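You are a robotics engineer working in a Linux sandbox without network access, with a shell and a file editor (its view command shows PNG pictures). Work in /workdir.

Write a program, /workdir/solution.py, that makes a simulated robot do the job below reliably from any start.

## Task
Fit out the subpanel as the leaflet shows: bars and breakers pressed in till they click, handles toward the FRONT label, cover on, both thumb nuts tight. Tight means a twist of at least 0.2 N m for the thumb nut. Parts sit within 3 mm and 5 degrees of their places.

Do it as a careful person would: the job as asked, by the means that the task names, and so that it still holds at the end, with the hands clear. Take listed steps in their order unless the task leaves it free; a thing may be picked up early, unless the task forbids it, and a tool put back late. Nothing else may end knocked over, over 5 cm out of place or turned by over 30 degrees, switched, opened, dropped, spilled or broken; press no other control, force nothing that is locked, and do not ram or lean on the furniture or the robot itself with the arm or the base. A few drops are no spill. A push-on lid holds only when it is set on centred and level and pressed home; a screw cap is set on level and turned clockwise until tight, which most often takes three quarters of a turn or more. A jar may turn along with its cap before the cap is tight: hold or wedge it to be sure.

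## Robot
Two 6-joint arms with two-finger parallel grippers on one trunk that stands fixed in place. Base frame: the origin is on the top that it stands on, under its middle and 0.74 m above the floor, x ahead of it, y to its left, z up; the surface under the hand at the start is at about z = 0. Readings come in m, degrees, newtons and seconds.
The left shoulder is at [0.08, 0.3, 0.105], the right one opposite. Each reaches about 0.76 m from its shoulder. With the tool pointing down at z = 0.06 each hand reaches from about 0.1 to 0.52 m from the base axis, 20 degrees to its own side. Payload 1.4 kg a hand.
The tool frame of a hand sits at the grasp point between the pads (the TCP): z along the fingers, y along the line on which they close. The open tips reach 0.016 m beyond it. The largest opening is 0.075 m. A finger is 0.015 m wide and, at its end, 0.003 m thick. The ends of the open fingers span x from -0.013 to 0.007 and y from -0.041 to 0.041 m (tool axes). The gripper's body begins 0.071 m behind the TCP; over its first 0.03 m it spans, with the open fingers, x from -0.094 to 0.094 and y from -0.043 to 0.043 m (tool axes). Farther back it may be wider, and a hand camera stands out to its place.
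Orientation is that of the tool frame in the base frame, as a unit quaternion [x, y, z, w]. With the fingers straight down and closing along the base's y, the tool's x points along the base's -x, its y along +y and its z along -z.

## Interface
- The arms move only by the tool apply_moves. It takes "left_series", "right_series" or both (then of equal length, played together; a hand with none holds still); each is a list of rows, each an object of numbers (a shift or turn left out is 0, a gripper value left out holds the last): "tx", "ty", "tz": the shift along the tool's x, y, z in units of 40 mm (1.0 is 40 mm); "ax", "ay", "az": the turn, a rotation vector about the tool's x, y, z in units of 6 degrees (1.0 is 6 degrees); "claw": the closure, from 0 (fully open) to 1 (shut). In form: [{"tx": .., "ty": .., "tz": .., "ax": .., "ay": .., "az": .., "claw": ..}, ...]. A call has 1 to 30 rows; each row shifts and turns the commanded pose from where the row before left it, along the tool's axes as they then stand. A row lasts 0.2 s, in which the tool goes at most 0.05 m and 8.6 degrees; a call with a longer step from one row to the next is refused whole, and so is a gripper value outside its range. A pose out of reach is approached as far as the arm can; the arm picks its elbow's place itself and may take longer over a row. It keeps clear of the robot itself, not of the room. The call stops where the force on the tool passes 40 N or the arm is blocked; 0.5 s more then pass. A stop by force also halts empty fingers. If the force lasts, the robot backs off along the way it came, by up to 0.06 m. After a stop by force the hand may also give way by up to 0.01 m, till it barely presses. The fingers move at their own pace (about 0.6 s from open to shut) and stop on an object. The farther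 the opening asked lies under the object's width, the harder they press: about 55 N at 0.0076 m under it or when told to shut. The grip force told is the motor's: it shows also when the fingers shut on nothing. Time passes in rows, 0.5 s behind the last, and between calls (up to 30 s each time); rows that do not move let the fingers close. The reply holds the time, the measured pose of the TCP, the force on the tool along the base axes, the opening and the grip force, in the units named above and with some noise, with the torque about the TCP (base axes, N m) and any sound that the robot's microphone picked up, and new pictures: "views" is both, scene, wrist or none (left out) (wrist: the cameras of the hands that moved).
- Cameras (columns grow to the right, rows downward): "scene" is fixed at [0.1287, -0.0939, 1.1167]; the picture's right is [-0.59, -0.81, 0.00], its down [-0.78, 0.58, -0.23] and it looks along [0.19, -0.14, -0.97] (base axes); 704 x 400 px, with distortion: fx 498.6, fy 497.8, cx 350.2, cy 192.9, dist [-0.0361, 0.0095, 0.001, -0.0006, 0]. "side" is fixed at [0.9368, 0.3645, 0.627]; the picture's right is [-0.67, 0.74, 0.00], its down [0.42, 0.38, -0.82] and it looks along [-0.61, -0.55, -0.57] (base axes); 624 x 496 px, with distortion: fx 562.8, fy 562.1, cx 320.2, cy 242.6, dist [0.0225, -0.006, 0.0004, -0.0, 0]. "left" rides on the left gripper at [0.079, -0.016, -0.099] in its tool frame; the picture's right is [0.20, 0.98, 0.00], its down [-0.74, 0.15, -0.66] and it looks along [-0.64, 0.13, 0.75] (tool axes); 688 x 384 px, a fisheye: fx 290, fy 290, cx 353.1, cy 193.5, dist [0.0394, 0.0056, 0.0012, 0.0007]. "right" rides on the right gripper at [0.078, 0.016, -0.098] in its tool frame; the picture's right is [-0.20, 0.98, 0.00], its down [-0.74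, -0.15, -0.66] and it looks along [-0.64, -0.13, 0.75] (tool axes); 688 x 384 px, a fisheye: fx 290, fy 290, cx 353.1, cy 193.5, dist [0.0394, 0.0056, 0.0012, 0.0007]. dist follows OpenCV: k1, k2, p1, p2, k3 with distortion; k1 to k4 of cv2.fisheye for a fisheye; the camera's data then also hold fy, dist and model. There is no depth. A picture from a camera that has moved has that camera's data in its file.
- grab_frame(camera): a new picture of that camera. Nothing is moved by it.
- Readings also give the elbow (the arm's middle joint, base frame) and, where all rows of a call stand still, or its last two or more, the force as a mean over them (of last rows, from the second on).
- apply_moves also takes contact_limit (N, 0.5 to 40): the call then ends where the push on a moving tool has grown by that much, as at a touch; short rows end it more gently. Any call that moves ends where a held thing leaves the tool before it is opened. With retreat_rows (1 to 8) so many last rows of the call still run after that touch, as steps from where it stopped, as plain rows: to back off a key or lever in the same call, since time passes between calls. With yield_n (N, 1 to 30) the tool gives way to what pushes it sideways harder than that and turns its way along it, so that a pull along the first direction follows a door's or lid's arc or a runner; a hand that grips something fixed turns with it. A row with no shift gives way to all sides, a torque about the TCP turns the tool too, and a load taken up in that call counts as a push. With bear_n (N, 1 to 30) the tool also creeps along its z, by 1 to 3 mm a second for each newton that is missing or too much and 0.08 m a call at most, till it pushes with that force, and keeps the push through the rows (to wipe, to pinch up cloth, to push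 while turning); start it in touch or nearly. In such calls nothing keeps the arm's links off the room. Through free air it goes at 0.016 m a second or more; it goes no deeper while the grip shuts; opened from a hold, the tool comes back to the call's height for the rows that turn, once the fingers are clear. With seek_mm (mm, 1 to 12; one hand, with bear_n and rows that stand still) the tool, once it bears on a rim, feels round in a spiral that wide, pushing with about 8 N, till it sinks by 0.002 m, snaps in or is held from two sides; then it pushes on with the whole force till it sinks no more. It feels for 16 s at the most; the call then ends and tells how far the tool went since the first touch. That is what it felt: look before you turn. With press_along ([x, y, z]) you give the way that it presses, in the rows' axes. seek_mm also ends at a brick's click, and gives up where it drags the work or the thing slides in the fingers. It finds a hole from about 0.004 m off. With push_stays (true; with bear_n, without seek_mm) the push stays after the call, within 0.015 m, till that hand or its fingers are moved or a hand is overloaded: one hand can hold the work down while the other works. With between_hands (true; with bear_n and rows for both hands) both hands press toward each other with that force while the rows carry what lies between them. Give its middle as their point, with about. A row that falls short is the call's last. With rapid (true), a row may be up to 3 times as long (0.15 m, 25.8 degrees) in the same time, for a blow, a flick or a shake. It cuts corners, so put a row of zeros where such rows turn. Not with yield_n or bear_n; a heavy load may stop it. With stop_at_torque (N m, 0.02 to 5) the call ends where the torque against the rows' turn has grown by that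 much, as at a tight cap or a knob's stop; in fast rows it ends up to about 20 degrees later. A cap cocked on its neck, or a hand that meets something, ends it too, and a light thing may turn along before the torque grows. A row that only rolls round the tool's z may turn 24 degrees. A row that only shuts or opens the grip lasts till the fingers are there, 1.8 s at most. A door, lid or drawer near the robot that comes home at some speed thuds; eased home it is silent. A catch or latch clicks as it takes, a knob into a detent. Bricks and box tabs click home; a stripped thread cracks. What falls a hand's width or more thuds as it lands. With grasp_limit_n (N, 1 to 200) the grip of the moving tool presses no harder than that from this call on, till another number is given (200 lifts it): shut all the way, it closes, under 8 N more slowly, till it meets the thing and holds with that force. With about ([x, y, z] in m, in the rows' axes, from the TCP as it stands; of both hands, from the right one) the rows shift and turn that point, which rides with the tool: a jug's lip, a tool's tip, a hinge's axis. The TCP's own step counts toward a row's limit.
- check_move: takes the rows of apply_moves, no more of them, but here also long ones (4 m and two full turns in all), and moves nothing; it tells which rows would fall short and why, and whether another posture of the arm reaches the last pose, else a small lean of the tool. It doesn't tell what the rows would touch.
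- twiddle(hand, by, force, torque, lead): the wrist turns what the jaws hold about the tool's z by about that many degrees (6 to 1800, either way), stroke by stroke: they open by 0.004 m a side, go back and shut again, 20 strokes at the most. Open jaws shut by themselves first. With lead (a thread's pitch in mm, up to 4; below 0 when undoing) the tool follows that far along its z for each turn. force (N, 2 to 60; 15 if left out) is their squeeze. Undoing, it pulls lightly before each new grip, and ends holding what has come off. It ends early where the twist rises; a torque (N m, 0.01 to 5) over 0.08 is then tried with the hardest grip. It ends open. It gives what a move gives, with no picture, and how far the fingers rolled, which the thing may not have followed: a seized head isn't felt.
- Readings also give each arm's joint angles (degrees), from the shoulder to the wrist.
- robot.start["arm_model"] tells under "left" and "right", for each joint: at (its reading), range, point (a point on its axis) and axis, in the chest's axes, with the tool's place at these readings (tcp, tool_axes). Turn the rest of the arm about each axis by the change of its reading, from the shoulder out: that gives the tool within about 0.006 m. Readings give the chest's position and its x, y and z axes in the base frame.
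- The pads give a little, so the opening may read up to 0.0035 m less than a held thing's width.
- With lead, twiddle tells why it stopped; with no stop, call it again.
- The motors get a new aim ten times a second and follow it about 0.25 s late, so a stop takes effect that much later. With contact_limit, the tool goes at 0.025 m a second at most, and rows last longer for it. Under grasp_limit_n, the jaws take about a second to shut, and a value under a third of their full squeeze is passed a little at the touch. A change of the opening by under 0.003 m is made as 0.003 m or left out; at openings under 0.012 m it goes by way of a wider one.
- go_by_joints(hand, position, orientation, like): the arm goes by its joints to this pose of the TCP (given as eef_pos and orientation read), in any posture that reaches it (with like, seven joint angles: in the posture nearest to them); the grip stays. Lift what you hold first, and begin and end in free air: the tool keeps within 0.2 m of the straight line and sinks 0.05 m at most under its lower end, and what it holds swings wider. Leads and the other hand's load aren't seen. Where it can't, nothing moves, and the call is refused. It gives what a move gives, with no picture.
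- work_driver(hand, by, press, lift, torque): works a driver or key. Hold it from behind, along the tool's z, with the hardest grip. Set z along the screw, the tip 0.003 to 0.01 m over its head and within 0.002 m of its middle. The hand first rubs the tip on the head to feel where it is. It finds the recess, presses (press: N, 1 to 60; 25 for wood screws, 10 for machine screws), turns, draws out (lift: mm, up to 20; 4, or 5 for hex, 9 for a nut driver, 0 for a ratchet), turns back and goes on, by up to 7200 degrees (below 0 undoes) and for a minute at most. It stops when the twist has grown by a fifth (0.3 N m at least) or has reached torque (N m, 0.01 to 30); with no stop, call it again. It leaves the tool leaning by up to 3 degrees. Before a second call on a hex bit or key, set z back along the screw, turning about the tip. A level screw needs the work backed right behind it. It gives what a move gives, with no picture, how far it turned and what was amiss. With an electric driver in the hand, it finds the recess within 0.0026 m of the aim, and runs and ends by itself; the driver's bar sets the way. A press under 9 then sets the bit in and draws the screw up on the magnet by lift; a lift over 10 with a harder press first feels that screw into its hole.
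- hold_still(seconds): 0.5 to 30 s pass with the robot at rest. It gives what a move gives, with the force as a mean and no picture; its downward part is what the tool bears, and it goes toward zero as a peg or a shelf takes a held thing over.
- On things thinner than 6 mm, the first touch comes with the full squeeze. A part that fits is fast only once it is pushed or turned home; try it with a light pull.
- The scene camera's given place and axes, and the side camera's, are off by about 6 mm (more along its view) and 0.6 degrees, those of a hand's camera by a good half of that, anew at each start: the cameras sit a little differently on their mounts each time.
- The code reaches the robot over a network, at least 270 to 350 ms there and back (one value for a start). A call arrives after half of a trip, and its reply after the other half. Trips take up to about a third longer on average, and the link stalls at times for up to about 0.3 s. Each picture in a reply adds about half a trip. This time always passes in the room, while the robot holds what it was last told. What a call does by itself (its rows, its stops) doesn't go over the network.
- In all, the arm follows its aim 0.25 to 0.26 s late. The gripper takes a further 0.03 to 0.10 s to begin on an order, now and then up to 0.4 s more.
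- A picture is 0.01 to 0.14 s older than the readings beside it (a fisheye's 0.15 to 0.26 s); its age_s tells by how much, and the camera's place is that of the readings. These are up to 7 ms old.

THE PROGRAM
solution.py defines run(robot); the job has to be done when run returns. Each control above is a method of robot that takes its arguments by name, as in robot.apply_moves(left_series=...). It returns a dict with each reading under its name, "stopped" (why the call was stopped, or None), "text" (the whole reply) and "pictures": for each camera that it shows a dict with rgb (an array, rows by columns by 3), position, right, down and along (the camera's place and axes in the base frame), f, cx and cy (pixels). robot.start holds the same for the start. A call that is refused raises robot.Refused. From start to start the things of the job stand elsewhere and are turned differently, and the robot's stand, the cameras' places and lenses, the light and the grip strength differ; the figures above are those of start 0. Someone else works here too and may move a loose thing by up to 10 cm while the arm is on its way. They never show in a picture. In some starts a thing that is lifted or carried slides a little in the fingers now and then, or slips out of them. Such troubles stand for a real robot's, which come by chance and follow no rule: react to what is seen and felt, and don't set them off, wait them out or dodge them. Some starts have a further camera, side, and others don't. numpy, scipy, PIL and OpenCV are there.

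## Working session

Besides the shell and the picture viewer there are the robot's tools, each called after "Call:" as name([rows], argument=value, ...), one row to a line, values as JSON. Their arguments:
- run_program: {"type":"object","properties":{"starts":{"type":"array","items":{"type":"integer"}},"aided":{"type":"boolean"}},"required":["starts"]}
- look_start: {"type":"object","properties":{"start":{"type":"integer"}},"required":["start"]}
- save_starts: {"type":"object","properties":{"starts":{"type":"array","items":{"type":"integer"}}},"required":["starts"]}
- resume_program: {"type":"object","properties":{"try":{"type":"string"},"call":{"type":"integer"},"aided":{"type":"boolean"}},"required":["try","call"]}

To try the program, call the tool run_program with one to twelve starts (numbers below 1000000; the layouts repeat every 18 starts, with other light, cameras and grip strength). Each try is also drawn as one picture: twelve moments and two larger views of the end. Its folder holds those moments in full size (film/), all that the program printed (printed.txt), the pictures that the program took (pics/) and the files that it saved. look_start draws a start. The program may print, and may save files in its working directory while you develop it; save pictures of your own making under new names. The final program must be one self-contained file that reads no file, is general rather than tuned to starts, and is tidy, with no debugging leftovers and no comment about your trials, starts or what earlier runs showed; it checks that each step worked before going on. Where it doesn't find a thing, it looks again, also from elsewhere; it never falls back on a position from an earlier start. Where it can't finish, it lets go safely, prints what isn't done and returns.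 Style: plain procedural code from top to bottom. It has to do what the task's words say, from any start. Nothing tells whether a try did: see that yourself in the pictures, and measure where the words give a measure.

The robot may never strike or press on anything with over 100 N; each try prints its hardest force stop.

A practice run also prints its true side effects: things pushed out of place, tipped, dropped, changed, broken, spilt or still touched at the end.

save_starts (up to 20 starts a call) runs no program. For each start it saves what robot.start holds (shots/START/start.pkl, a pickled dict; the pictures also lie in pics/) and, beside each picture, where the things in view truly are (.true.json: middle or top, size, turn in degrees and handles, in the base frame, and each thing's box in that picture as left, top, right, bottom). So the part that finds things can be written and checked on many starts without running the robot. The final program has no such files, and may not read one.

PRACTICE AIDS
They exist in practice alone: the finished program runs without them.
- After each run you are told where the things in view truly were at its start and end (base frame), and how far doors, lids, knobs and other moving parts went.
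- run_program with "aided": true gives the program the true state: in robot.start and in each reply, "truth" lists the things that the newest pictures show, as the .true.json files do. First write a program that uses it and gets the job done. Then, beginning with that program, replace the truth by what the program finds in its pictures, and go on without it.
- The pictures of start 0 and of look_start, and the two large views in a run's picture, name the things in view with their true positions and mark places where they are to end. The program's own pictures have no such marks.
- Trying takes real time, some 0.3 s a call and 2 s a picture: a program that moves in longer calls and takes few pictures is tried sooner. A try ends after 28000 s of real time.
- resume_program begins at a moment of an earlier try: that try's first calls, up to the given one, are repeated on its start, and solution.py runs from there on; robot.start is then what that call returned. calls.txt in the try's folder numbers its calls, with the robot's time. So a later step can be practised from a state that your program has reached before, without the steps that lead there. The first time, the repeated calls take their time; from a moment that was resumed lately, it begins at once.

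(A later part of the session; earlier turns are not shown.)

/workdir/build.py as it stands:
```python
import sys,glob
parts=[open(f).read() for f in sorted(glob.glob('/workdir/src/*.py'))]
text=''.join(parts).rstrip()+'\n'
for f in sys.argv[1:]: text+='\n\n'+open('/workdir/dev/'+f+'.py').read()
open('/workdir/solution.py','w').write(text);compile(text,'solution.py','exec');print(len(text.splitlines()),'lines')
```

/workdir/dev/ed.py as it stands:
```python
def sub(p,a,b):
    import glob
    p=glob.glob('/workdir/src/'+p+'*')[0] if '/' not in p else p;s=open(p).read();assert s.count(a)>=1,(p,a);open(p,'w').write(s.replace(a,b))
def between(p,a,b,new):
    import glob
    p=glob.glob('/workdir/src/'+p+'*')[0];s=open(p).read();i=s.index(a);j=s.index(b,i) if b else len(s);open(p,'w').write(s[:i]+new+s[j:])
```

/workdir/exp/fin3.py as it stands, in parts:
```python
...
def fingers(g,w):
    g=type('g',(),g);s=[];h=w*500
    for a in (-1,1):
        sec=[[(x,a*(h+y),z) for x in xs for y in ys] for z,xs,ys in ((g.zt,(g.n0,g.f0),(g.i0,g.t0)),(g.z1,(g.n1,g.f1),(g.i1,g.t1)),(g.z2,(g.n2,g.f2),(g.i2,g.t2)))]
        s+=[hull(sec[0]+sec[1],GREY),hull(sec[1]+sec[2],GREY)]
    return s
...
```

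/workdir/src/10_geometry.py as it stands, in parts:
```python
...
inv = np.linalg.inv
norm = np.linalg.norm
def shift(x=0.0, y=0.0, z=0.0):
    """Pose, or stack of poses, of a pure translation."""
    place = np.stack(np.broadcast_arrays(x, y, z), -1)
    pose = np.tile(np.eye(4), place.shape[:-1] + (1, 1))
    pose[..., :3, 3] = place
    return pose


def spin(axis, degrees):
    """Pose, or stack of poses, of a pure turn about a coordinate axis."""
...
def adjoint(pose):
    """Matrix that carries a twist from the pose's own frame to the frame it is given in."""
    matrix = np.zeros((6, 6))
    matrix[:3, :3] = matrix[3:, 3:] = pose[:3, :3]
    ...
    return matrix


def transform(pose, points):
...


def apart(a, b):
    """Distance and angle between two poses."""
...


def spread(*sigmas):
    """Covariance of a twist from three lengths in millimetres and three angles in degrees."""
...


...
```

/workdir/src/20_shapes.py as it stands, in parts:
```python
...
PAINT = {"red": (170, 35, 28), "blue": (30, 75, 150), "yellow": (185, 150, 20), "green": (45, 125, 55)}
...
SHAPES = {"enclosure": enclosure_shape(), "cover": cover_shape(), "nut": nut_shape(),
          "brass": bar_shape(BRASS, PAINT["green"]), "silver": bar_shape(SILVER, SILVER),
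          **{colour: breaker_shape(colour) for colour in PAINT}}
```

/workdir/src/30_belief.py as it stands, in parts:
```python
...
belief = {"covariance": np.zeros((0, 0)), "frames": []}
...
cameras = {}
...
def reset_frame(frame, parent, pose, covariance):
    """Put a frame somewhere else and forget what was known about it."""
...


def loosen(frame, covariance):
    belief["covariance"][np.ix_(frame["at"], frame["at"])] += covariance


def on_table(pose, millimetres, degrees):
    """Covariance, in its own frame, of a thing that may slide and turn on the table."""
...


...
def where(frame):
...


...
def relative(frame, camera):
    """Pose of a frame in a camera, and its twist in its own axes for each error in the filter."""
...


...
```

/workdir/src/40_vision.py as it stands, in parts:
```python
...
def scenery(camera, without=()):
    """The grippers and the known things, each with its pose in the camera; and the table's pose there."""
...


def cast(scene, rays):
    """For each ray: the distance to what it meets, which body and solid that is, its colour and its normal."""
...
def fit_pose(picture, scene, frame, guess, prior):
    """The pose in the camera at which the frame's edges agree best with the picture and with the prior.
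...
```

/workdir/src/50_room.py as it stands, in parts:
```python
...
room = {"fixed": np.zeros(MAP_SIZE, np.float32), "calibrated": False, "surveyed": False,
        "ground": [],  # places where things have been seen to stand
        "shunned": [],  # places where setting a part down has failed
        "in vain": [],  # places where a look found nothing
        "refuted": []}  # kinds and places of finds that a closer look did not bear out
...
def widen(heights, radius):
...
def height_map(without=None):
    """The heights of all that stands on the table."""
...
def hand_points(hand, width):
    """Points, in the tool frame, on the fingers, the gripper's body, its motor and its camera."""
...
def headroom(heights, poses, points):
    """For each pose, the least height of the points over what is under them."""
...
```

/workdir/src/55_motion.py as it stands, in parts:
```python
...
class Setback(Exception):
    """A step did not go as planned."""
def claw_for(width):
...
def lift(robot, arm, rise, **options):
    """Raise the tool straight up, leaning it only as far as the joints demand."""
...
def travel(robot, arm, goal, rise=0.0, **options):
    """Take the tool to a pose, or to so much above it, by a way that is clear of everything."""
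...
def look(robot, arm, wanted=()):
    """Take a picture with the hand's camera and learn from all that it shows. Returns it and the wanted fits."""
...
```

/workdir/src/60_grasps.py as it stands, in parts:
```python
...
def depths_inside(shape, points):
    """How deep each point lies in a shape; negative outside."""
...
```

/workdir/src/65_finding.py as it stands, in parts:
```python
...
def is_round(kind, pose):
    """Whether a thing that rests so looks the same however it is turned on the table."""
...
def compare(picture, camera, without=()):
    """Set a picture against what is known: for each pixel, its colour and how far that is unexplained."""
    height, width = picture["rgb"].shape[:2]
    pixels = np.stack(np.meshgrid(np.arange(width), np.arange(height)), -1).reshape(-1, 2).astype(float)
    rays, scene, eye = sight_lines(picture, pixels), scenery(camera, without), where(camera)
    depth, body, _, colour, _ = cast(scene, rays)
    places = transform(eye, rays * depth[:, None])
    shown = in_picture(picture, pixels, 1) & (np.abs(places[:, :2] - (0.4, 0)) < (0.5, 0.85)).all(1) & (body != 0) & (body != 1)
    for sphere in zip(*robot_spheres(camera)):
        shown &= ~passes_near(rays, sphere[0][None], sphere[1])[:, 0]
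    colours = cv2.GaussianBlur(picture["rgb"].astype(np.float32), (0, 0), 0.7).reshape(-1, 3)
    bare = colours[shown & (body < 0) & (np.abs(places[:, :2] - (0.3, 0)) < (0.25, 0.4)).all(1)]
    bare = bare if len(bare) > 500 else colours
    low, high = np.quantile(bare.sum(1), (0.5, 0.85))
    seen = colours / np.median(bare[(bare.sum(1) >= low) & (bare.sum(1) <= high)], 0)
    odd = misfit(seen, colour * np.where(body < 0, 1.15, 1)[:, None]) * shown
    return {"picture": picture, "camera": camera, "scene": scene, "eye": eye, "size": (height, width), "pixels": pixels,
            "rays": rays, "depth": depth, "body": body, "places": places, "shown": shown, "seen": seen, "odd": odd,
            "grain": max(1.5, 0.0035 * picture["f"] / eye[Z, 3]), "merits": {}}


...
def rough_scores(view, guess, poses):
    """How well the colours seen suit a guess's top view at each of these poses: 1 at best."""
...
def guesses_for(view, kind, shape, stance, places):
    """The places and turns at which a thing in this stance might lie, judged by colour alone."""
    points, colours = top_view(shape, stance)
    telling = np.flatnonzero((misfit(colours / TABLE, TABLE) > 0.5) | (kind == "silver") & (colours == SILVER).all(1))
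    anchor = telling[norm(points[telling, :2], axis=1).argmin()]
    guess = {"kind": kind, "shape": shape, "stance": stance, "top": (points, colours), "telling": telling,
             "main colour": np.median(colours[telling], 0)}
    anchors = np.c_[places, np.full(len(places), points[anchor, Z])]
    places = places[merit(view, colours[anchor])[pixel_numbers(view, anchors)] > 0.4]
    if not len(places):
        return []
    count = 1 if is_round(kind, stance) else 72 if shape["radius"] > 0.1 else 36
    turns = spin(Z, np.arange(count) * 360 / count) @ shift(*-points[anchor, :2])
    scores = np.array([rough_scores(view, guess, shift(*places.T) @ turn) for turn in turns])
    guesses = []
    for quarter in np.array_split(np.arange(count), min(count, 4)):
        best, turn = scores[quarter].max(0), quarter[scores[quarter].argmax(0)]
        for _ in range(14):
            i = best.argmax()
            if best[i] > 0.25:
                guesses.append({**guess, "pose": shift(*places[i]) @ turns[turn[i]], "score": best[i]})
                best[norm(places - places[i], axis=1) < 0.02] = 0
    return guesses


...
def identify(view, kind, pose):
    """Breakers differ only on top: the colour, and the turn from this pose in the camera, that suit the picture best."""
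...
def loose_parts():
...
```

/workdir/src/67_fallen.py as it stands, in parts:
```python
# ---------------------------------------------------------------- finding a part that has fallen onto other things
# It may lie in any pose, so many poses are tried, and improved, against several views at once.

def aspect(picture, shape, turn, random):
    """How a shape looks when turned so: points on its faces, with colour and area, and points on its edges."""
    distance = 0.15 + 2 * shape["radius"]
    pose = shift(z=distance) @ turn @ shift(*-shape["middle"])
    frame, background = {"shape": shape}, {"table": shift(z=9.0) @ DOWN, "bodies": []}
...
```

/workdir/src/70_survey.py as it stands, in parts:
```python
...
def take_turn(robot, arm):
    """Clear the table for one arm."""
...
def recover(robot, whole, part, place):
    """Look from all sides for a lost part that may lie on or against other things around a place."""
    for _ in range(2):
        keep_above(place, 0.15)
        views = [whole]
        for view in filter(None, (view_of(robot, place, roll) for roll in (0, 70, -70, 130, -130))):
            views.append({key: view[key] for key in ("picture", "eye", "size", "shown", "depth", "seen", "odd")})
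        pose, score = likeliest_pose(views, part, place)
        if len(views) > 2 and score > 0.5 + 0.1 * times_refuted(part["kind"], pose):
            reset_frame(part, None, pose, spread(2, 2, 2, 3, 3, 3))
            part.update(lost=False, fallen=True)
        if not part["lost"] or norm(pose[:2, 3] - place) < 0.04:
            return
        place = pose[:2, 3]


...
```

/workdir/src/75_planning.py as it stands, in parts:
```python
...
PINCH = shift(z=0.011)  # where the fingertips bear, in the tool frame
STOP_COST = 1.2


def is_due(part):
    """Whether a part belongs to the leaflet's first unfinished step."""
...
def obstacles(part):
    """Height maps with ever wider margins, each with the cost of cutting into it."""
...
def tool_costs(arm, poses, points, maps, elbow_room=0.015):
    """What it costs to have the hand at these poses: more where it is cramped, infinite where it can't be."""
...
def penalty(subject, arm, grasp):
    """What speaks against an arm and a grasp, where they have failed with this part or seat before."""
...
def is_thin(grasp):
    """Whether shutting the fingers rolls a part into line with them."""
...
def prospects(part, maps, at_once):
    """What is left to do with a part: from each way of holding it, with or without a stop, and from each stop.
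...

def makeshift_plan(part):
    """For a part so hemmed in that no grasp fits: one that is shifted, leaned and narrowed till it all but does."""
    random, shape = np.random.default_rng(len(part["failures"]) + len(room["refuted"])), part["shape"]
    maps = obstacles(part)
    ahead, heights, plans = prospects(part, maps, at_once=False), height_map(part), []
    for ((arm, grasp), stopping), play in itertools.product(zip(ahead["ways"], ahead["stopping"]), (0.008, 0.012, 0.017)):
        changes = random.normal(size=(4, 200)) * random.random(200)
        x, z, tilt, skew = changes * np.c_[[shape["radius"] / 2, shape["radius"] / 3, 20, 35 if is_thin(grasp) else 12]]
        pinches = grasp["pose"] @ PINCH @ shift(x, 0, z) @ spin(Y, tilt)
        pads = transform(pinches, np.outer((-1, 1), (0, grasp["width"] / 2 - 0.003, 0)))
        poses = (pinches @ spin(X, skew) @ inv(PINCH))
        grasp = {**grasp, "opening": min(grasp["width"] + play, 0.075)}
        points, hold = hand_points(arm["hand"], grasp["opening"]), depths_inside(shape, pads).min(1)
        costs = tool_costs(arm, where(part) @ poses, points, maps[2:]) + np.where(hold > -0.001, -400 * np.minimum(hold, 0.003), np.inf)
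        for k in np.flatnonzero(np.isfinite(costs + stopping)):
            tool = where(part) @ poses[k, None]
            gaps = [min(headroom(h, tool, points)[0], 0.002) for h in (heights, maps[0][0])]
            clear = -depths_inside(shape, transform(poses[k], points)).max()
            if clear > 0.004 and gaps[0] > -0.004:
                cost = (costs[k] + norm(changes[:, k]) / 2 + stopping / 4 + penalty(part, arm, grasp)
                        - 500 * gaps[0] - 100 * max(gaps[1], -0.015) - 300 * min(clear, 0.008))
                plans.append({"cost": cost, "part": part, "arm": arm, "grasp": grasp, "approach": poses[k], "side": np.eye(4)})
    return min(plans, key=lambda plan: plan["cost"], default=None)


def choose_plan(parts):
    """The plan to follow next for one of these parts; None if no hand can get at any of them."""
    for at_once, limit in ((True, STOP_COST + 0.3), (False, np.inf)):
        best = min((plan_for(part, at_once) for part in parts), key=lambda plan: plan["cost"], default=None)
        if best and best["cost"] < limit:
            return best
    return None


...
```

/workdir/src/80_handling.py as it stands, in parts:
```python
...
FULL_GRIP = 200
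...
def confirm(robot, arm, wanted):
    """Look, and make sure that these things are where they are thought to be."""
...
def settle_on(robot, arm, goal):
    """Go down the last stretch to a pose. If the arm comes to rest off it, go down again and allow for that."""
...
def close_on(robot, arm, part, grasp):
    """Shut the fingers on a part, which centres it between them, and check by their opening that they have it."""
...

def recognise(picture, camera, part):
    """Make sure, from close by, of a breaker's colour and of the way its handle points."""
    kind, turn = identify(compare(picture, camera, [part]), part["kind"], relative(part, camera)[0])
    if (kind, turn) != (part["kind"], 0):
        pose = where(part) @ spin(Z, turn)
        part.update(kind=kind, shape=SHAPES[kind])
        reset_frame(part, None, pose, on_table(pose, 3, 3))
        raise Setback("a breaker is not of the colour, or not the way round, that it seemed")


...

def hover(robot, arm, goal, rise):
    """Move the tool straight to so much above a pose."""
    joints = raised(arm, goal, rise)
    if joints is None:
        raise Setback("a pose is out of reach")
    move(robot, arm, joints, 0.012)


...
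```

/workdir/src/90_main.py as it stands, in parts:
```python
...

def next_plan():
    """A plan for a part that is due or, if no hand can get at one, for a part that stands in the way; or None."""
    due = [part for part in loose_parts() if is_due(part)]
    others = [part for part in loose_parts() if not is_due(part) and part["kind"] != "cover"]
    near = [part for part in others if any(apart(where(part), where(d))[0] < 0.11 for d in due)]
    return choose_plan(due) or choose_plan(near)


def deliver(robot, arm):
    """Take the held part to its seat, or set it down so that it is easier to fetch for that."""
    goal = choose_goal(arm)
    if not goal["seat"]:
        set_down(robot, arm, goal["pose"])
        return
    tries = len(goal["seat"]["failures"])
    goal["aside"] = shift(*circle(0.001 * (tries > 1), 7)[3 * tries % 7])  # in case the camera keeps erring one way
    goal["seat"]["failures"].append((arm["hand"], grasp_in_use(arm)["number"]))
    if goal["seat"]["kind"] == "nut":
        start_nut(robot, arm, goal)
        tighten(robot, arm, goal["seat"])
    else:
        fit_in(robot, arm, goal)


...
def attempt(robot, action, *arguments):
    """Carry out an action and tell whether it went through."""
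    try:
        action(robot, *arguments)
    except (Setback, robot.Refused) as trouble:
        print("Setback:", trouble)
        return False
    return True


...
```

```bash
cd /workdir; cat src/10_*.py src/20_*.py; cat dev/rp.py; cat exp/pl1.py
```

```text
"""Fit out the subpanel: two bars, eleven breakers, the cover and two thumb nuts.

Every part has a small solid model. Fitting its edges to the pictures feeds one Kalman filter that
holds the places of the parts together with the errors of the arms and the cameras. Each part is
then fetched, looked at again in the fingers over its seat, pushed home and checked.
Lengths are in metres and angles in degrees; only the shapes are written in millimetres.
"""
import itertools
import re

import cv2
import numpy as np
from scipy.spatial import ConvexHull
from scipy.spatial.transform import Rotation

# ---------------------------------------------------------------- poses

X, Y, Z = 0, 1, 2
inv = np.linalg.inv
norm = np.linalg.norm


def shift(x=0.0, y=0.0, z=0.0):
    """Pose, or stack of poses, of a pure translation."""
    place = np.stack(np.broadcast_arrays(x, y, z), -1)
    pose = np.tile(np.eye(4), place.shape[:-1] + (1, 1))
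    pose[..., :3, 3] = place
    return pose


def spin(axis, degrees):
    """Pose, or stack of poses, of a pure turn about a coordinate axis."""
    angle = np.radians(degrees)
    pose = np.tile(np.eye(4), np.shape(angle) + (1, 1))
    i, j = (axis + 1) % 3, (axis + 2) % 3
    pose[..., i, i] = pose[..., j, j] = np.cos(angle)
    pose[..., j, i] = np.sin(angle)
    pose[..., i, j] = -np.sin(angle)
    return pose


def from_twist(twist):
    """Pose from a shift followed by a rotation vector in radians."""
    pose = np.eye(4)
    pose[:3, :3] = cv2.Rodrigues(np.array(twist[3:], float))[0]
    pose[:3, 3] = twist[:3]
    return pose


def to_twist(pose):
    return np.r_[pose[:3, 3], Rotation.from_matrix(pose[:3, :3]).as_rotvec()]


def adjoint(pose):
    """Matrix that carries a twist from the pose's own frame to the frame it is given in."""
    matrix = np.zeros((6, 6))
    matrix[:3, :3] = matrix[3:, 3:] = pose[:3, :3]
    matrix[:3, 3:] = np.cross(pose[:3, 3], pose[:3, :3].T).T
    return matrix


def transform(pose, points):
    return np.asarray(points) @ np.swapaxes(pose[..., :3, :3], -1, -2) + (
        pose[..., None, :3, 3] if pose.ndim > 2 else pose[:3, 3])


def apart(a, b):
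    """Distance and angle between two poses."""
    twist = to_twist(inv(a) @ b)
    return norm(twist[:3]), np.degrees(norm(twist[3:]))


def spread(*sigmas):
    """Covariance of a twist from three lengths in millimetres and three angles in degrees."""
    return np.diag(np.r_[np.array(sigmas[:3]) / 1000, np.radians(sigmas[3:])] ** 2)


# ---------------------------------------------------------------- kinematics

SIDE = {"left": 1.0, "right": -1.0}
DOWN = spin(Y, 180)
JOINT_AXES = (Z, Y, Y, Y, X, Z)
JOINT_LOW = np.array([-140.0, -88.0, 2.0, -88.0, -88.0, -118.0])
JOINT_HIGH = np.array([140.0, 118.0, 175.0, 88.0, 88.0, 118.0])
STIFFNESS = np.radians([80.0, 80.0, 80.0, 10.0, 10.0, 10.0])  # N m per degree
STICTION = np.array([0.1, 0.45, 0.4, 0.2, 0.15, 0.17])
UPPER_ARM, FOREARM, WRIST_LINK = 0.264, (0.245, 0.0, 0.06), 0.074
WRIST_TO_TCP = (0.044, 0.0, 0.1663)


def shoulder(hand):
    return np.array([0.06, 0.3 * SIDE[hand], 0.105])


def links(hand, joints):
    """Poses of the six links and of the tool for one or many sets of joint angles."""
    q = np.moveaxis(np.asarray(joints, float), -1, 0)
    steps = [shift(*shoulder(hand)) @ spin(Z, q[0]), shift(0.02) @ spin(Y, q[1]),
             shift(z=UPPER_ARM) @ spin(Y, q[2] - 90), shift(*FOREARM) @ spin(Y, q[3] - 90),
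             shift(z=-WRIST_LINK) @ spin(X, q[4]), DOWN @ spin(Z, q[5]), shift(*WRIST_TO_TCP)]
    return list(itertools.accumulate(steps, np.matmul))


def forward(hand, joints):
    return links(hand, joints)[-1]


def inverse(hand, pose):
    """Joint angles for one or many tool poses; not a number where the arm is too short."""
    wrist = pose[..., :3, 3] - pose[..., :3, :3] @ WRIST_TO_TCP - shoulder(hand)
    yaw = np.degrees(np.arctan2(wrist[..., 1], wrist[..., 0]))
    local = spin(Z, -yaw) @ pose
    lean = np.degrees(np.arcsin(np.clip(local[..., 1, 2], -1, 1)))
    pitch = np.arctan2(-local[..., 0, 2], -local[..., 2, 2])
    rest = DOWN @ spin(X, -lean) @ spin(Y, -np.degrees(pitch)) @ local
    roll = np.degrees(np.arctan2(rest[..., 1, 0], rest[..., 0, 0]))
    out = np.hypot(wrist[..., 0], wrist[..., 1]) - 0.02 + WRIST_LINK * np.sin(pitch)
    up = wrist[..., 2] + WRIST_LINK * np.cos(pitch)
    a, b = UPPER_ARM, norm(FOREARM)
    cosine = (out ** 2 + up ** 2 - a * a - b * b) / (2 * a * b)
    bend = np.arccos(np.where(np.abs(cosine) <= 1, cosine, np.nan))
    lift = np.degrees(np.arctan2(out, up) - np.arctan2(b * np.sin(bend), a + b * np.cos(bend)))
    elbow = np.degrees(bend + np.arctan2(FOREARM[2], FOREARM[0]))
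    return np.stack([yaw, lift, elbow, np.degrees(pitch) + 180 - lift - elbow, lean, roll], -1)


def room_in_joints(joints):
    """Degrees left to the nearest joint limit or to the stretched elbow; negative out of reach."""
    room = np.minimum(joints - JOINT_LOW, JOINT_HIGH - joints).min(-1)
    return np.nan_to_num(np.minimum(room, (joints[..., 2] - 22) / 2), nan=-90.0)


def joint_twists(chain):
    """The base-frame twist of each joint for one radian, as columns."""
    return np.array([adjoint(link)[:, 3 + axis] for link, axis in zip(chain, JOINT_AXES)]).T


def jacobian(hand, joints):
    """Shift of the TCP and turn of the tool along the base axes for one radian of each joint."""
    chain = links(hand, joints)
    return adjoint(shift(*-chain[-1][:3, 3])) @ joint_twists(chain)


def gravity_torques(chain):
    """Rough torque of the arm's own weight about each joint."""
    at = [link[:3, 3] for link in chain]
    masses = [(1.2, (at[1] + at[2]) / 2, 2), (1.0, (at[2] + at[3]) / 2, 3), (0.7, at[4], 4),
              (0.8, transform(chain[-1], (-0.03, 0.0, -0.1)), 6)]
    twists = joint_twists(chain)
    return sum((np.arange(6) < borne_by) * (-9.8 * mass * np.array([0, 0, 1, y, -x, 0]) @ twists)
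               for mass, (x, y, _), borne_by in masses)


# ---------------------------------------------------------------- shapes
# A part's frame: x to the right along the panel, y to the rear, z up from its underside.

TABLE, STEEL, SILVER, BLACK = (150, 146, 135), (122, 125, 132), (138, 140, 146), (42, 42, 44)
WHITE, BRASS, COPPER, FINGER = (188, 183, 173), (125, 92, 25), (110, 45, 20), (62, 62, 63)
PAINT = {"red": (170, 35, 28), "blue": (30, 75, 150), "yellow": (185, 150, 20), "green": (45, 125, 55)}
SLOT_PITCH = 25.4
BREAKER_ROW = ("green", "red", "red", "blue", "yellow", "blue", "blue", "red", "yellow", "red", "blue")


def solid(corners, colour):
    """A convex solid from its corners."""
    points = np.array(corners, float) / 1000
    hull = ConvexHull(points)
    planes, face = np.unique(np.round(hull.equations, 5) + 0.0, axis=0, return_inverse=True)
    edges = {tuple(sorted(np.delete(triangle, k))) for i, triangle in enumerate(hull.simplices)
             for k in range(3) if face[i] != face[hull.neighbors[i, k]]}
    middle = (points.max(0) + points.min(0)) / 2
    return {"points": points, "planes": planes, "edges": points[np.array(sorted(edges))], "middle": middle,
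            "radius": norm(points - middle, axis=1).max(), "colour": np.array(colour, float)}


def box(xs, ys, zs, colour):
    return solid(list(itertools.product(xs, ys, zs)), colour)


def circle(radius, corners):
    angles = np.arange(corners) * 2 * np.pi / corners
    return radius * np.c_[np.cos(angles), np.sin(angles)]


def post(x, y, radius, zs, colour, corners=12):
    return solid([(x + a, y + b, z) for a, b in circle(radius, corners) for z in zs], colour)


def assemble(solids):
    """A shape made of convex solids, with the arrays that drawing it needs."""
    points = np.concatenate([s["points"] for s in solids])
    middle = (points.max(0) + points.min(0)) / 2
    return {"solids": solids, "points": points, "middle": middle, "radius": norm(points - middle, axis=1).max(),
            "edges": np.concatenate([s["edges"] for s in solids]),
            "owner": np.concatenate([[k] * len(s["edges"]) for k, s in enumerate(solids)]),
            "middles": np.array([s["middle"] for s in solids]), "radii": np.array([s["radius"] for s in solids])}


def enclosure_shape():
    solids = [box((-167, 167), (-84, 84), (0, 4.4), (68, 68, 70)),
              box((-157, 157), (-37.5, 37.5), (4.4, 10), BLACK),
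              box((-152, 152), (-53.7, -45), (4.4, 4.6), (100, 97, 92))]
    for k in range(12):
        x = (k - 5.5) * SLOT_PITCH
        solids.append(box((x - 1.1, x + 1.1), (-9, 9), (10, 20.3), COPPER))
    rail = ((37.5, 4.4), (37.5, 17.1), (39.5, 21.8), (44, 21.8), (44, 4.4))
    for s, colour in ((-1, (50, 150, 70)), (1, WHITE)):
        solids += [box((-168, 168), (s * 82.1, s * 84.9), (0, 52), STEEL),
                   box((s * 165.2, s * 168), (-84.9, 84.9), (0, 52), STEEL),
                   solid([(x, s * y, z) for x in (-157.8, 157.8) for y, z in rail], BLACK),
                   post(s * 150, s * 64, 7.4, (4.4, 52), STEEL),
                   post(s * 150, s * 64, 3.1, (52, 66), SILVER)]
        for end in (-1, 1):
            x, y = s * 30 + end * 36.3, s * 62
            length = (x - 8.4, x + 8.4)
            solids += [box(length, (y - 8.7, y + 8.7), (4.4, 30.2), colour),
                       box((x + end * 4, x + end * 8.4), (y - 8.7, y + 8.7), (30.2, 35), colour),
                       box(length, (y - 8.7, y - 5.3), (30.2, 35), colour),
                       box(length, (y + 5.3, y + 8.7), (30.2, 35), colour)]
    return assemble(solids)


def breaker_shape(colour):
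    slots = (-SLOT_PITCH / 2, SLOT_PITCH / 2) if colour == "green" else (0.0,)
    extra = slots[-1]
    half = 11.8 + extra
    walls = [[(-half, 13), (-half, 2), (2 - half, 0)]]
    for x in slots:
        walls += [[(x + s * 1.5, 13), (x + s * 1.5, 2.5), (x + s * 3, 0)] for s in (-1, 1)]
    walls.append([(half, 13), (half, 2), (half - 2, 0)])
    feet = [solid([(x, y, z) for x, z in a + b for y in (-37, 37)], BLACK) for a, b in zip(walls[::2], walls[1::2])]
    return assemble(feet + [box((-half, half), (-37, 37), (13, 40), BLACK),
                            box((-half, half), (-21.9, 21.9), (40, 56.1), BLACK),
                            box((-10.5 - extra, 10.5 + extra), (-19.2, 5.5), (56.1, 56.4), PAINT[colour]),
                            box((-7 - extra, 7 + extra), (-14.6, -6.2), (56.1, 65.8), PAINT[colour]),
                            box((-7.5, 7.5), (7.8, 18.7), (56.1, 56.4), WHITE)])


def bar_shape(metal, screws):
    solids = [box((-40, 40), (-4.9, 4.9), (0, 14.5), metal)]
    for x in np.arange(-3, 4) * 11.1:
        solids += [post(x, 0, 3.2, (14.5, 16.5), screws, 8),
                   solid([(x + a, y, 6.3 + b) for a, b in circle(2.05, 8) for y in (-5, 5)], (25, 25, 25))]
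    return assemble(solids)


def cover_shape():
    solids = []
    for s in (-1, 1):
        solids += [box((-170, 170), (s * 23.1, s * 87), (0, 3), STEEL),
                   box((s * 154, s * 170), (-23.1, 23.1), (0, 3), STEEL),
                   box((-29.2, 29.2), (s * 52.6, s * 63.6), (3, 17.8), BLACK)]
    return assemble(solids)


def nut_shape():
    return assemble([post(0, 0, 12.55, (4.5, 16), BRASS, 18), post(0, 0, 7, (0, 4.5), BRASS),
                     post(0, 0, 2.7, (-0.1, 16.1), (20, 15, 5))])


# Sections of a finger in the tool frame: z, the span in x, and the span in y from its pad outward.
FINGER_SECTIONS = ((15.6, (-5.4, 6.5), (0.0, 2.7)), (-9.0, (-26.2, 6.2), (0.5, 7.1)),
                   (-43.5, (-58.7, 6.8), (3.2, 20.6)), (-60.0, (-94.0, 7.5), (3.2, 24.0)))


def gripper_shape(width):
    solids = [box((-94, 12), (-66, 66), (-95, -57), FINGER)]
    for s in (-1, 1):
        sections = [[(x, s * (500 * width + y), z) for x in xs for y in ys] for z, xs, ys in FINGER_SECTIONS]
        solids += [solid(a + b, FINGER) for a, b in zip(sections, sections[1:])]
    return assemble(solids)


SHAPES = {"enclosure": enclosure_shape(), "cover": cover_shape(), "nut": nut_shape(),
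          "brass": bar_shape(BRASS, PAINT["green"]), "silver": bar_shape(SILVER, SILVER),
          **{colour: breaker_shape(colour) for colour in PAINT}}


exec(open('/workdir/dev/lg.py').read().split("if __name__")[0])
import gzip
def restore(f):
    b,a,c,t,r,s,sh=pickle.load(gzip.open(f,'rb'));seats[:]=s;SHAPES['enclosure']=sh;belief.update(b);arms.update(a);cameras.update(c);things[:]=t;room.update(r);room['fixed']=room['fixed'].astype(np.float32)
class Run:
    def __init__(s,spec,upto=1e9): s.d=rundir(*spec.split(':'));s.L=readlog(s.d,upto);s.M=picmap(s.d,s.L);s.C={e[1]:e for e in s.L if e[0]=='call'}
    def goto(s,cp): restore(f'{s.d}/cp_{cp}.pkl');s.n=cp
    def upto(s,n):
        for k in range(s.n+1,n+1):
            if 'left_eef_pos' in s.C[k][4]: take_readings(s.C[k][4])
        s.n=n
        return next((load(f) for f in s.M.get(n,{}).values()),None)
def near(kind,xy=(0,0)): return min((t for t in things if t['kind']==kind),key=lambda t:norm(where(t)[:2,3]-xy))
def sig(f): return (np.sqrt(np.diag(f))*np.r_[[1000]*3,[57.3]*3]).round(2)
exec(open('/workdir/dev/lib.py').read())
import os
def setup(s):
    S=start(s);set_up(S);seats[:]=list_seats();room['ground']=[]
    for t in truth(s):
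        k=kind_of(t)
        if not k: continue
        if t['tilt']>45:
            st=STANCES[k][1+(s+len(things))%2 if k in PAINT else 1];T=shift(*t['centre'][:2])@spin(Z,t['yaw'])@st
        else: T=tpose(t)
        things.append(new_frame(None,T,on_table(T,3,2),kind=k,shape=SHAPES[k],lost=False,seated=False,failures=[]));room['ground'].append(T[:2,3])
    pic=S['pictures']['scene'];
    for h,a in arms.items(): a['joints']=parked_joints(a)
    feet=[]
    for hand in SIDE: feet+=[np.c_[circle(0.03, 12) + shoulder(hand)[:2], np.full(12, 0.14)],box((0, 90), 300 * SIDE[hand] + np.array([-105, 105]), (0, 12), BLACK)["points"]]
    for t in truth(s):
        if not kind_of(t): feet.append(transform(shift(*t['centre'])@spin(Z,t['yaw']),np.array(list(itertools.product(*[(-x/2,x/2) for x in t['size']])))))
    room['fixed']=np.maximum(draw_blocks(feet),map_feet())
def stance_of(p): return int(np.argmax([st[2,:3]@where(p)[2,:3] for st in STANCES[p['kind']]]))
if __name__=='__main__':
  for s in map(int,sys.argv[1:]):
    setup(s);t0=time.time();out=[];E=enclosure();C=[t for t in things if t['kind']=='cover'][0]
    for n in range(60):
        step=min([q['step'] for q in seats if not q['done']],default=None);kinds={q['kind'] for q in seats if q['step']==step}
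        parts=[t for t in things if t['kind'] in kinds and not t['seated']]
        if not parts: break
        plan=choose_plan(parts)
        if not plan: out.append('STUCK '+str([(p['kind'],stance_of(p),where(p)[:2,3]) for p in parts]));break
        p,a,g=plan['part'],plan['arm'],plan['grasp'];st=stance_of(p);tool=where(p)@g['pose'];a['joints']=joints_for(a,tool)
        for o in arms.values():
            if o is not a: o['joints']=parked_joints(o)
        a['holds']=p;reset_frame(p,a,inv(g['pose']),MODEL_ERROR);p['taken from']=tool@inv(g['pose']);goal=choose_goal(a);a['holds']=None
        if goal['seat']: reset_frame(p,E,goal['seat']['pose']@goal['turn'],MODEL_ERROR);p['seated']=True;goal['seat'].update(part=p,done=True)
        else: reset_frame(p,None,goal['pose'],MODEL_ERROR)
        out.append(f"{p['kind'][:2]}{st}{a['hand'][0].upper()}{'' if goal['seat'] else '>%d'%stance_of(p)}:{plan['cost']:.1f}")
    print(s,len(out),round(time.time()-t0),'cover yaw',round(np.degrees(np.arctan2(*(inv(where(E))@where(C))[[1,0],0]))),' '.join(out),flush=True)
```

```bash
cd /workdir; cat > /tmp/e1.py <<'EOF'
exec(open('/workdir/dev/ed.py').read())
sub('30_','''def loosen(frame, covariance):''','''def turn_frame(frame, turn):
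    """Describe a symmetric thing by a frame that is turned so in it."""
    at, change = frame["at"], adjoint(inv(turn))
    frame["pose"] = frame["pose"] @ turn
    belief["covariance"][at] = change @ belief["covariance"][at]
    belief["covariance"][:, at] = belief["covariance"][:, at] @ change.T


def loosen(frame, covariance):''')
between('80_','def recognise(','def hover(','''def truest_roll(picture, camera, part):
    """A bar or a nut looks much the same when rolled over: the pose that the picture bears out best, if another."""
    middle, points = shift(*part["shape"]["middle"]), part["shape"]["points"]
    poses = where(part) @ middle @ spin(X, np.arange(0, 360, 180 if part["kind"] == "nut" else 90)) @ inv(middle)
    lowest = transform(poses, points)[..., Z].min(1)
    poses, evidence = shift(z=lowest[0] - lowest) @ poses, []
    for pose in poses:
        prior = on_table(pose, 2.5, 0.01 if is_round(part["kind"], pose) else 3) + spread(1.5, 1.5, 1.5, 0.7, 0.7, 0.7)
        fit = fit_pose(picture, scenery(camera, [part]), part, inv(where(camera)) @ pose, prior)
        evidence.append(fit["count"] * (fit["support"] - 0.45) if fit else 0)
    evidence[0] += max(8, 0.15 * evidence[0])
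    best = np.argmax(evidence)
    return poses[best] @ spin(Z, 180 * (poses[best, Z, Y] < -0.7)) if best else None


def recognise(picture, camera, part):
    """Make sure, from close by, of a breaker's colour and the way its handle points, and of which side is up."""
    kind, pose = part["kind"], None
    if kind in PAINT:
        kind, turn = identify(compare(picture, camera, [part]), kind, relative(part, camera)[0])
        pose = where(part) @ spin(Z, turn) if (kind, turn) != (part["kind"], 0) else None
    elif kind != "cover":
        pose = truest_roll(picture, camera, part)
    if pose is not None:
        part.update(kind=kind, shape=SHAPES[kind])
        reset_frame(part, None, pose, on_table(pose, 3, 0.01 if is_round(kind, pose) else 3) + part["fallen"] * TUMBLED)
        raise Setback(f"the {kind} part is not of the colour, or not the way round, that it seemed")


def pick(robot, plan):
    """Fetch a part as planned, looking at it from above, from near by and in the fingers."""
    arm, part, grasp = plan["arm"], plan["part"], plan["grasp"]
    part["failures"].append((arm["hand"], grasp["number"]))
    turn_frame(part, plan["side"])
    take_turn(robot, arm)
    goal = where(part) @ plan["approach"]
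    clear = -headroom(widen(height_map(), 0.012), goal[None], hand_points(arm["hand"], grasp["opening"]))[0] + 0.012
    travel(robot, arm, goal, max(clear, 0.045), claw=claw_for(grasp["opening"]), grasp_limit_n=FULL_GRIP)
    recognise(confirm(robot, arm, [part]), cameras[arm["hand"]], part)
    aside = where(part)[:3, Z] * (0.01, 0.01, 0) * (not part["fallen"])  # clear of the shoulders of a part that lies
    aside -= goal[:3, Y] * (aside @ goal[:3, Y])
    for rise in (0.04, 0.018, 0.018, 0.018)[int(clear < 0.06):]:
        hover(robot, arm, shift(*aside) @ where(part) @ plan["approach"], rise)
        confirm(robot, arm, [part])
        if rise < 0.02 and norm((where(arm) - where(part) @ plan["approach"])[:2, 3] - aside[:2]) < 0.005:
            break
    settle_on(robot, arm, where(part) @ plan["approach"])
    close_on(robot, arm, part, grasp)
    lift(robot, arm, 0.03)
    look(robot, arm, [part])
    part.update(failures=[], fallen=False)


''')
sub('70_','reset_frame(part, None, pose, spread(2, 2, 2, 3, 3, 3))','reset_frame(part, None, pose, TUMBLED)')
sub('67_','''# It may lie in any pose, so many poses are tried, and improved, against several views at once.

''','''# It may lie in any pose, so many poses are tried, and improved, against several views at once.

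TUMBLED = spread(2, 2, 2, 3, 3, 3)


''')
between('90_','def next_plan','def deliver','''def next_plan():
    """A plan for a part that has fallen onto others, for one that is due, or for one that stands in its way."""
    fallen = [part for part in loose_parts() if part["fallen"]]
    due = [part for part in loose_parts() if is_due(part)]
    others = [part for part in loose_parts() if not is_due(part) and part["kind"] != "cover"]
    near = [part for part in others if any(apart(where(part), where(d))[0] < 0.11 for d in due)]
    return choose_plan(fallen) or makeshift_plan(fallen) or choose_plan(due) or choose_plan(near) or makeshift_plan(due)


''')
sub('90_','except (Setback, robot.Refused) as trouble:','except (Setback, ValueError, robot.Refused) as trouble:')
between('75_','def makeshift_plan','def choose_plan','''def makeshifts(part, arm, grasp, play, maps, random):
    """Ways to begin with a part, by a grasp that is shifted, leaned and narrowed at random, that all but fit."""
    shape, grasp = part["shape"], {**grasp, "opening": min(grasp["width"] + play, 0.075)}
    changes = random.normal(size=(4, 200)) * random.random(200)
    x, z, tilt, skew = changes * np.c_[[shape["radius"] / 2, shape["radius"] / 3, 20, 35 if is_thin(grasp) else 12]]
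    pinches = grasp["pose"] @ PINCH @ shift(x, 0, z) @ spin(Y, tilt)
    hold = depths_inside(shape, transform(pinches, np.outer((-1, 1), (0, grasp["width"] / 2 - 0.003, 0)))).min(1)
    poses, points = pinches @ spin(X, skew) @ inv(PINCH), hand_points(arm["hand"], grasp["opening"])
    tools = where(part) @ poses
    costs = tool_costs(arm, tools, points, maps[3:]) + penalty(part, arm, grasp) + norm(changes, axis=0) / 2
    for k in np.flatnonzero(np.isfinite(costs) & (hold > -0.001)):
        gap, wide_gap = (min(headroom(heights, tools[k, None], points)[0], 0.002) for heights, _ in maps[:2])
        clear = -depths_inside(shape, transform(poses[k], points)).max()
        if clear > 0.004 and gap > -0.004:
            comfort = 400 * min(hold[k], 0.003) + 500 * gap + 100 * max(wide_gap, -0.015) + 300 * min(clear, 0.008)
            yield {"cost": costs[k] - comfort, "part": part, "arm": arm, "grasp": grasp, "approach": poses[k],
                   "side": np.eye(4)}


def makeshift_plan(parts):
    """The plan for one of these parts where they are so hemmed in that no proper grasp fits; or None."""
    plans = []
    for part in parts:
        random, maps = np.random.default_rng(len(part["failures"]) + len(room["refuted"])), obstacles(part)
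        ahead, maps = prospects(part, maps, at_once=False), [(height_map(part), 0.0), *maps]
        for ((arm, grasp), stopping), play in itertools.product(zip(ahead["ways"], ahead["stopping"]), PLAYS):
            if np.isfinite(stopping):
                plans += [{**plan, "cost": plan["cost"] + stopping / 4}
                          for plan in makeshifts(part, arm, grasp, play, maps, random)]
    return min(plans, key=lambda plan: plan["cost"], default=None)


''')
sub('75_','STOP_COST = 1.2\n','STOP_COST = 1.2\nPLAYS = (0.008, 0.012, 0.017)  # how much wider than a part the fingers may open where there is little room\n')
sub('65_','''    depth, body, _, colour, _ = cast(scene, rays)
    places =''','''    depth, body, _, colour, _ = map(np.concatenate, zip(*(cast(scene, some) for some in np.array_split(rays, 12))))
    places =''')
sub('65_','''    scores = np.array([rough_scores(view, guess, shift(*places.T) @ turn) for turn in turns])
''','''    scores = np.block([[rough_scores(view, guess, shift(*some.T) @ turn)
                        for some in np.array_split(places, len(places) // 2000 + 1)] for turn in turns])
''')
EOF
python /tmp/e1.py; python build.py hooks trace; cat dev/lib.py; cat exp/dr2.py; cat exp/dr0.py
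```

```text
2580 lines
import sys,glob,json,pickle,time,os
sys.path.insert(0,'/workdir')
for _f in sorted(glob.glob('/workdir/src/*.py')): exec(compile(open(_f).read(),_f,'exec'))
np.set_printoptions(precision=3,suppress=True,linewidth=170)
from mont import mont
from tr import truth,start
def load(f):
    p=json.load(open(f[:-4]+'.json'));p['rgb']=cv2.imread(f)[...,::-1].copy();p['file']=f;return p
def mm(T): t=to_twist(T);return np.r_[t[:3]*1000,np.degrees(t[3:])].round(2)
def kind_of(t):
    n=t['name']
    return n.split()[0] if 'breaker' in n or 'bar' in n else 'enclosure' if 'enclosure' in n else 'cover' if 'cover' in n else 'nut' if 'nut' in n else None
def tpose(t,flip=0):
    R=spin(Z,t['yaw'])
    if t['tilt']>45: R=R@(spin(X,90 if flip else -90) if 'bar' in t['name'] else spin(Y,90 if flip else -90))
    return shift(*t['centre'])@R@shift(z=-t['size'][2]/2)
def draw(pic,fits,z=2,box=None,gam=.6):
    im=cv2.resize((255*(pic['rgb'][...,::-1]/255.)**gam).astype(np.uint8),None,fx=z,fy=z,interpolation=cv2.INTER_CUBIC)
    for f in fits:
        if not f: continue
        P=project(pic,transform(f['pose'],f['edges']['points']))
        for q,a in zip((P+.5)*z-.5,f['agreed']): cv2.circle(im,(int(q[0]*16),int(q[1]*16)),9 if z<3 else 14,((0,255,255) if f.get('good',1) else (255,255,0)) if a>.4 else (255,0,255),-1,cv2.LINE_AA,4)
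    return im if box is None else im[int(box[1]*z):int(box[3]*z),int(box[0]*z):int(box[2]*z)]
exec(open('/workdir/exp/dr1.py').read())
def settle(d,i):
    for j,e in enumerate(ALL[:i+1]):
        if e['spec']==d['spec'] and os.path.exists(f'/workdir/exp/pose_{j}.pkl') and j not in (9,19):
            p=min((t for t in things if t['kind']==e['kind'] and t['lost']),key=lambda t:norm(where(t)[:3,3]-e['at']))
            reset_frame(p,None,pickle.load(open(f'/workdir/exp/pose_{j}.pkl','rb')),spread(2,2,2,2,2,2));p['lost']=False
    return p
if sys.argv[1]=='neg':
  for i in map(int,sys.argv[2:]):
    d=ALL[i];R=d['R'];V=[]
    R.goto(d['over']);settle(d,i);V.append(compare(load(R.M[d['over']]['scene']),cameras['scene']))
    for c,h in d['views']: R.goto(c);p=settle(d,i);V.append(compare(load(R.M[c][h]),cameras[h]))
    for kind in ('red','silver','nut')+(('cover',) if i<5 else ('brass',)):
        q=dict(p,kind=kind,shape=SHAPES[kind],pose=shift(*d['at']));pose,score=likeliest_pose(V,q,where(q)[:2,3])
        print(i,kind,round(score,2),(1000*(inv(where(enclosure()))@pose)[:3,3]).round(),flush=True)
elif sys.argv[1]=='plan':
  for i in map(int,sys.argv[2:]):
    d=ALL[i];R=d['R'];R.goto(d["over"]);p=settle(d,i);things[0]["lost"]=False;map_clutter(compare(load(R.M[d['over']]['scene']),cameras['scene']))
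    t=time.time();pl=choose_plan([p]) or makeshift_plan(p)
    print(i,d['kind'],'up',where(p)[2,:3].round(2),(1000*transform(inv(where(enclosure()))@where(p),p['shape']['middle'])).round(),pl and (round(pl['cost'],2),pl['arm']['hand'],pl['grasp']['number'],pl['grasp']['width'],round(apart(pl['approach'],pl['grasp']['pose'])[1])),'%.0fs'%(time.time()-t),flush=True)
elif sys.argv[1]=='why':
  for i in map(int,sys.argv[2:]):
    d=ALL[i];R=d['R'];R.goto(d['over']);p=settle(d,i)
    for t in things: t['lost']&=t['kind']!='enclosure'
    map_clutter(compare(load(R.M[d['over']]['scene']),cameras['scene']))
    maps=obstacles(p);A=prospects(p,maps,False);print('==',i,d['kind'],'places',len(A["stops"]),'from places',[round(float(A['from stops'][k::len(STANCES[p['kind']])].min()),1) for k in range(len(STANCES[p['kind']]))] if len(A["stops"]) else None)
    rows=[]
    for (arm,g),se,st in zip(A['ways'],A['seating'],A['stopping']):
        P=where(p)@skewed(g);free=tool_costs(arm,P,hand_points(arm['hand'],g['opening']),[]);k=free.argmin()
        if np.isfinite(free[k]):
            gap=np.where(np.isfinite(free),headroom(maps[0][0],P,hand_points(arm['hand'],g['opening'])),-1)
            rows.append((round(1000*gap.max(),1),arm['hand'][0],g['number'],round(float(g['width']),3),round(float(free[gap.argmax()]),1),round(float(se),1),round(float(st),1)))
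    for r in sorted(rows,reverse=True)[:6]: print('  ',*r)
exec(open('/workdir/dev/rp.py').read())
def drops(spec):
    R=Run(spec);out=[]
    for l in open(R.d+'/trace.txt'):
        m=re.match(r'\[(\d+)\] +(== DROPPED (\w+) \[(.*)\]|VIEW (\w+)|OVERVIEW)',l)
        if not m: continue
        if m[3]: out.append(dict(R=R,spec=spec,cp=int(m[1]),kind=m[3],at=np.array(m[4].split(),float)/1000,views=[]))
        elif m[5]: out[-1]['views'].append((int(m[1]),m[5]))
        else: out[-1]['over']=int(m[1])
    return out
ALL=[d for s in (45,46,48,49,50,52,53,54,55) for d in drops(f'29:{s}')]
if __name__=='__main__' and sys.argv[0].endswith('dr0.py'):
    ims=[];lab=[]
    for i,d in enumerate(ALL):
        c,h=d['views'][int(sys.argv[1])];p=load(d['R'].M[c][h]);ims.append(draw(p,[],.95,(130,0,560,260),gam=.7));lab.append(f"{i} {d['spec']} {d['kind']}")
    mont(ims,5,1,'v/m1.png',lab)
```

```bash
cd /workdir; python dev/tv.py 29:49 | head -60; python dev/tv.py 29:55 | head -50; python dev/tv.py 29:50 | head -50
```

```text
029_start49 |0 SURVEY 137:real 618 |137 br0L >0 |165 si0R >1 !194:silver bar did not click in >1 !212:silver bar did not click in >1 !230:silver bar did not click in >1 !248:silver bar did not click in >1 !266:silver bar did not click in >1 |284 ye0R >10 |308 re0R >11 |335 bl0R >12 |363 re0L >3 |396 re0L LOST red [302. 115.  89.] |423 re0L LOST red [266. 157.  88.] |451 bl0R LOST blue [196.  46.  91.] END real 1464 cpu 147 t 1535

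029_start55 |0 SURVEY 161:nut real 685 |161 si0R >1 |184 br0R >0 |207 re0R >3 |231 gr0R >2 |255 bl0R >8 |285 re0R >4 |309 bl0R >5 |335 bl0R >7 |363 bl0R >12 |392 re0R >t0 |408 re0R >11 |438 ye2R >t0 |454 ye0R >10 |481 ye2R >t2 |497 ye2R >t0 |514 ye0R >6 !546:no that is due is found within rea |549 SURVEY 596:real 1795 |596 re1R LOST red [ 232. -538.   12.] !599:red is not seen |602 SURVEY 610:real 1827 |610 re1R !612:a breaker is not of colour, or not |615 re2R >t2 |631 re2R >t0 |647 re0R >9 |675 co0R >13 |701 nu0R LOST nut [ 248. -239.   91.] END real 2092 cpu 265 t 2153

029_start50 |0 SURVEY 78:real 402 |78 si0R >1 |108 br0L/6 >0 |134 bl0R >12 |164 re0R >11 |191 re0R >9 |215 re0L >3 |245 re0L >4 |275 bl0L >t0 |291 bl0R >8 |320 bl0R >7 |344 gr0R >t0 |360 gr0L >2 |393 ye0L LOST yellow [292. 104.  88.] |420 ye2R LOST yellow [350. -19.  95.] |448 bl2R LOST blue [ 405. -398.   12.] !452:blue is not seen END real 1155 cpu 141 t 1194
```

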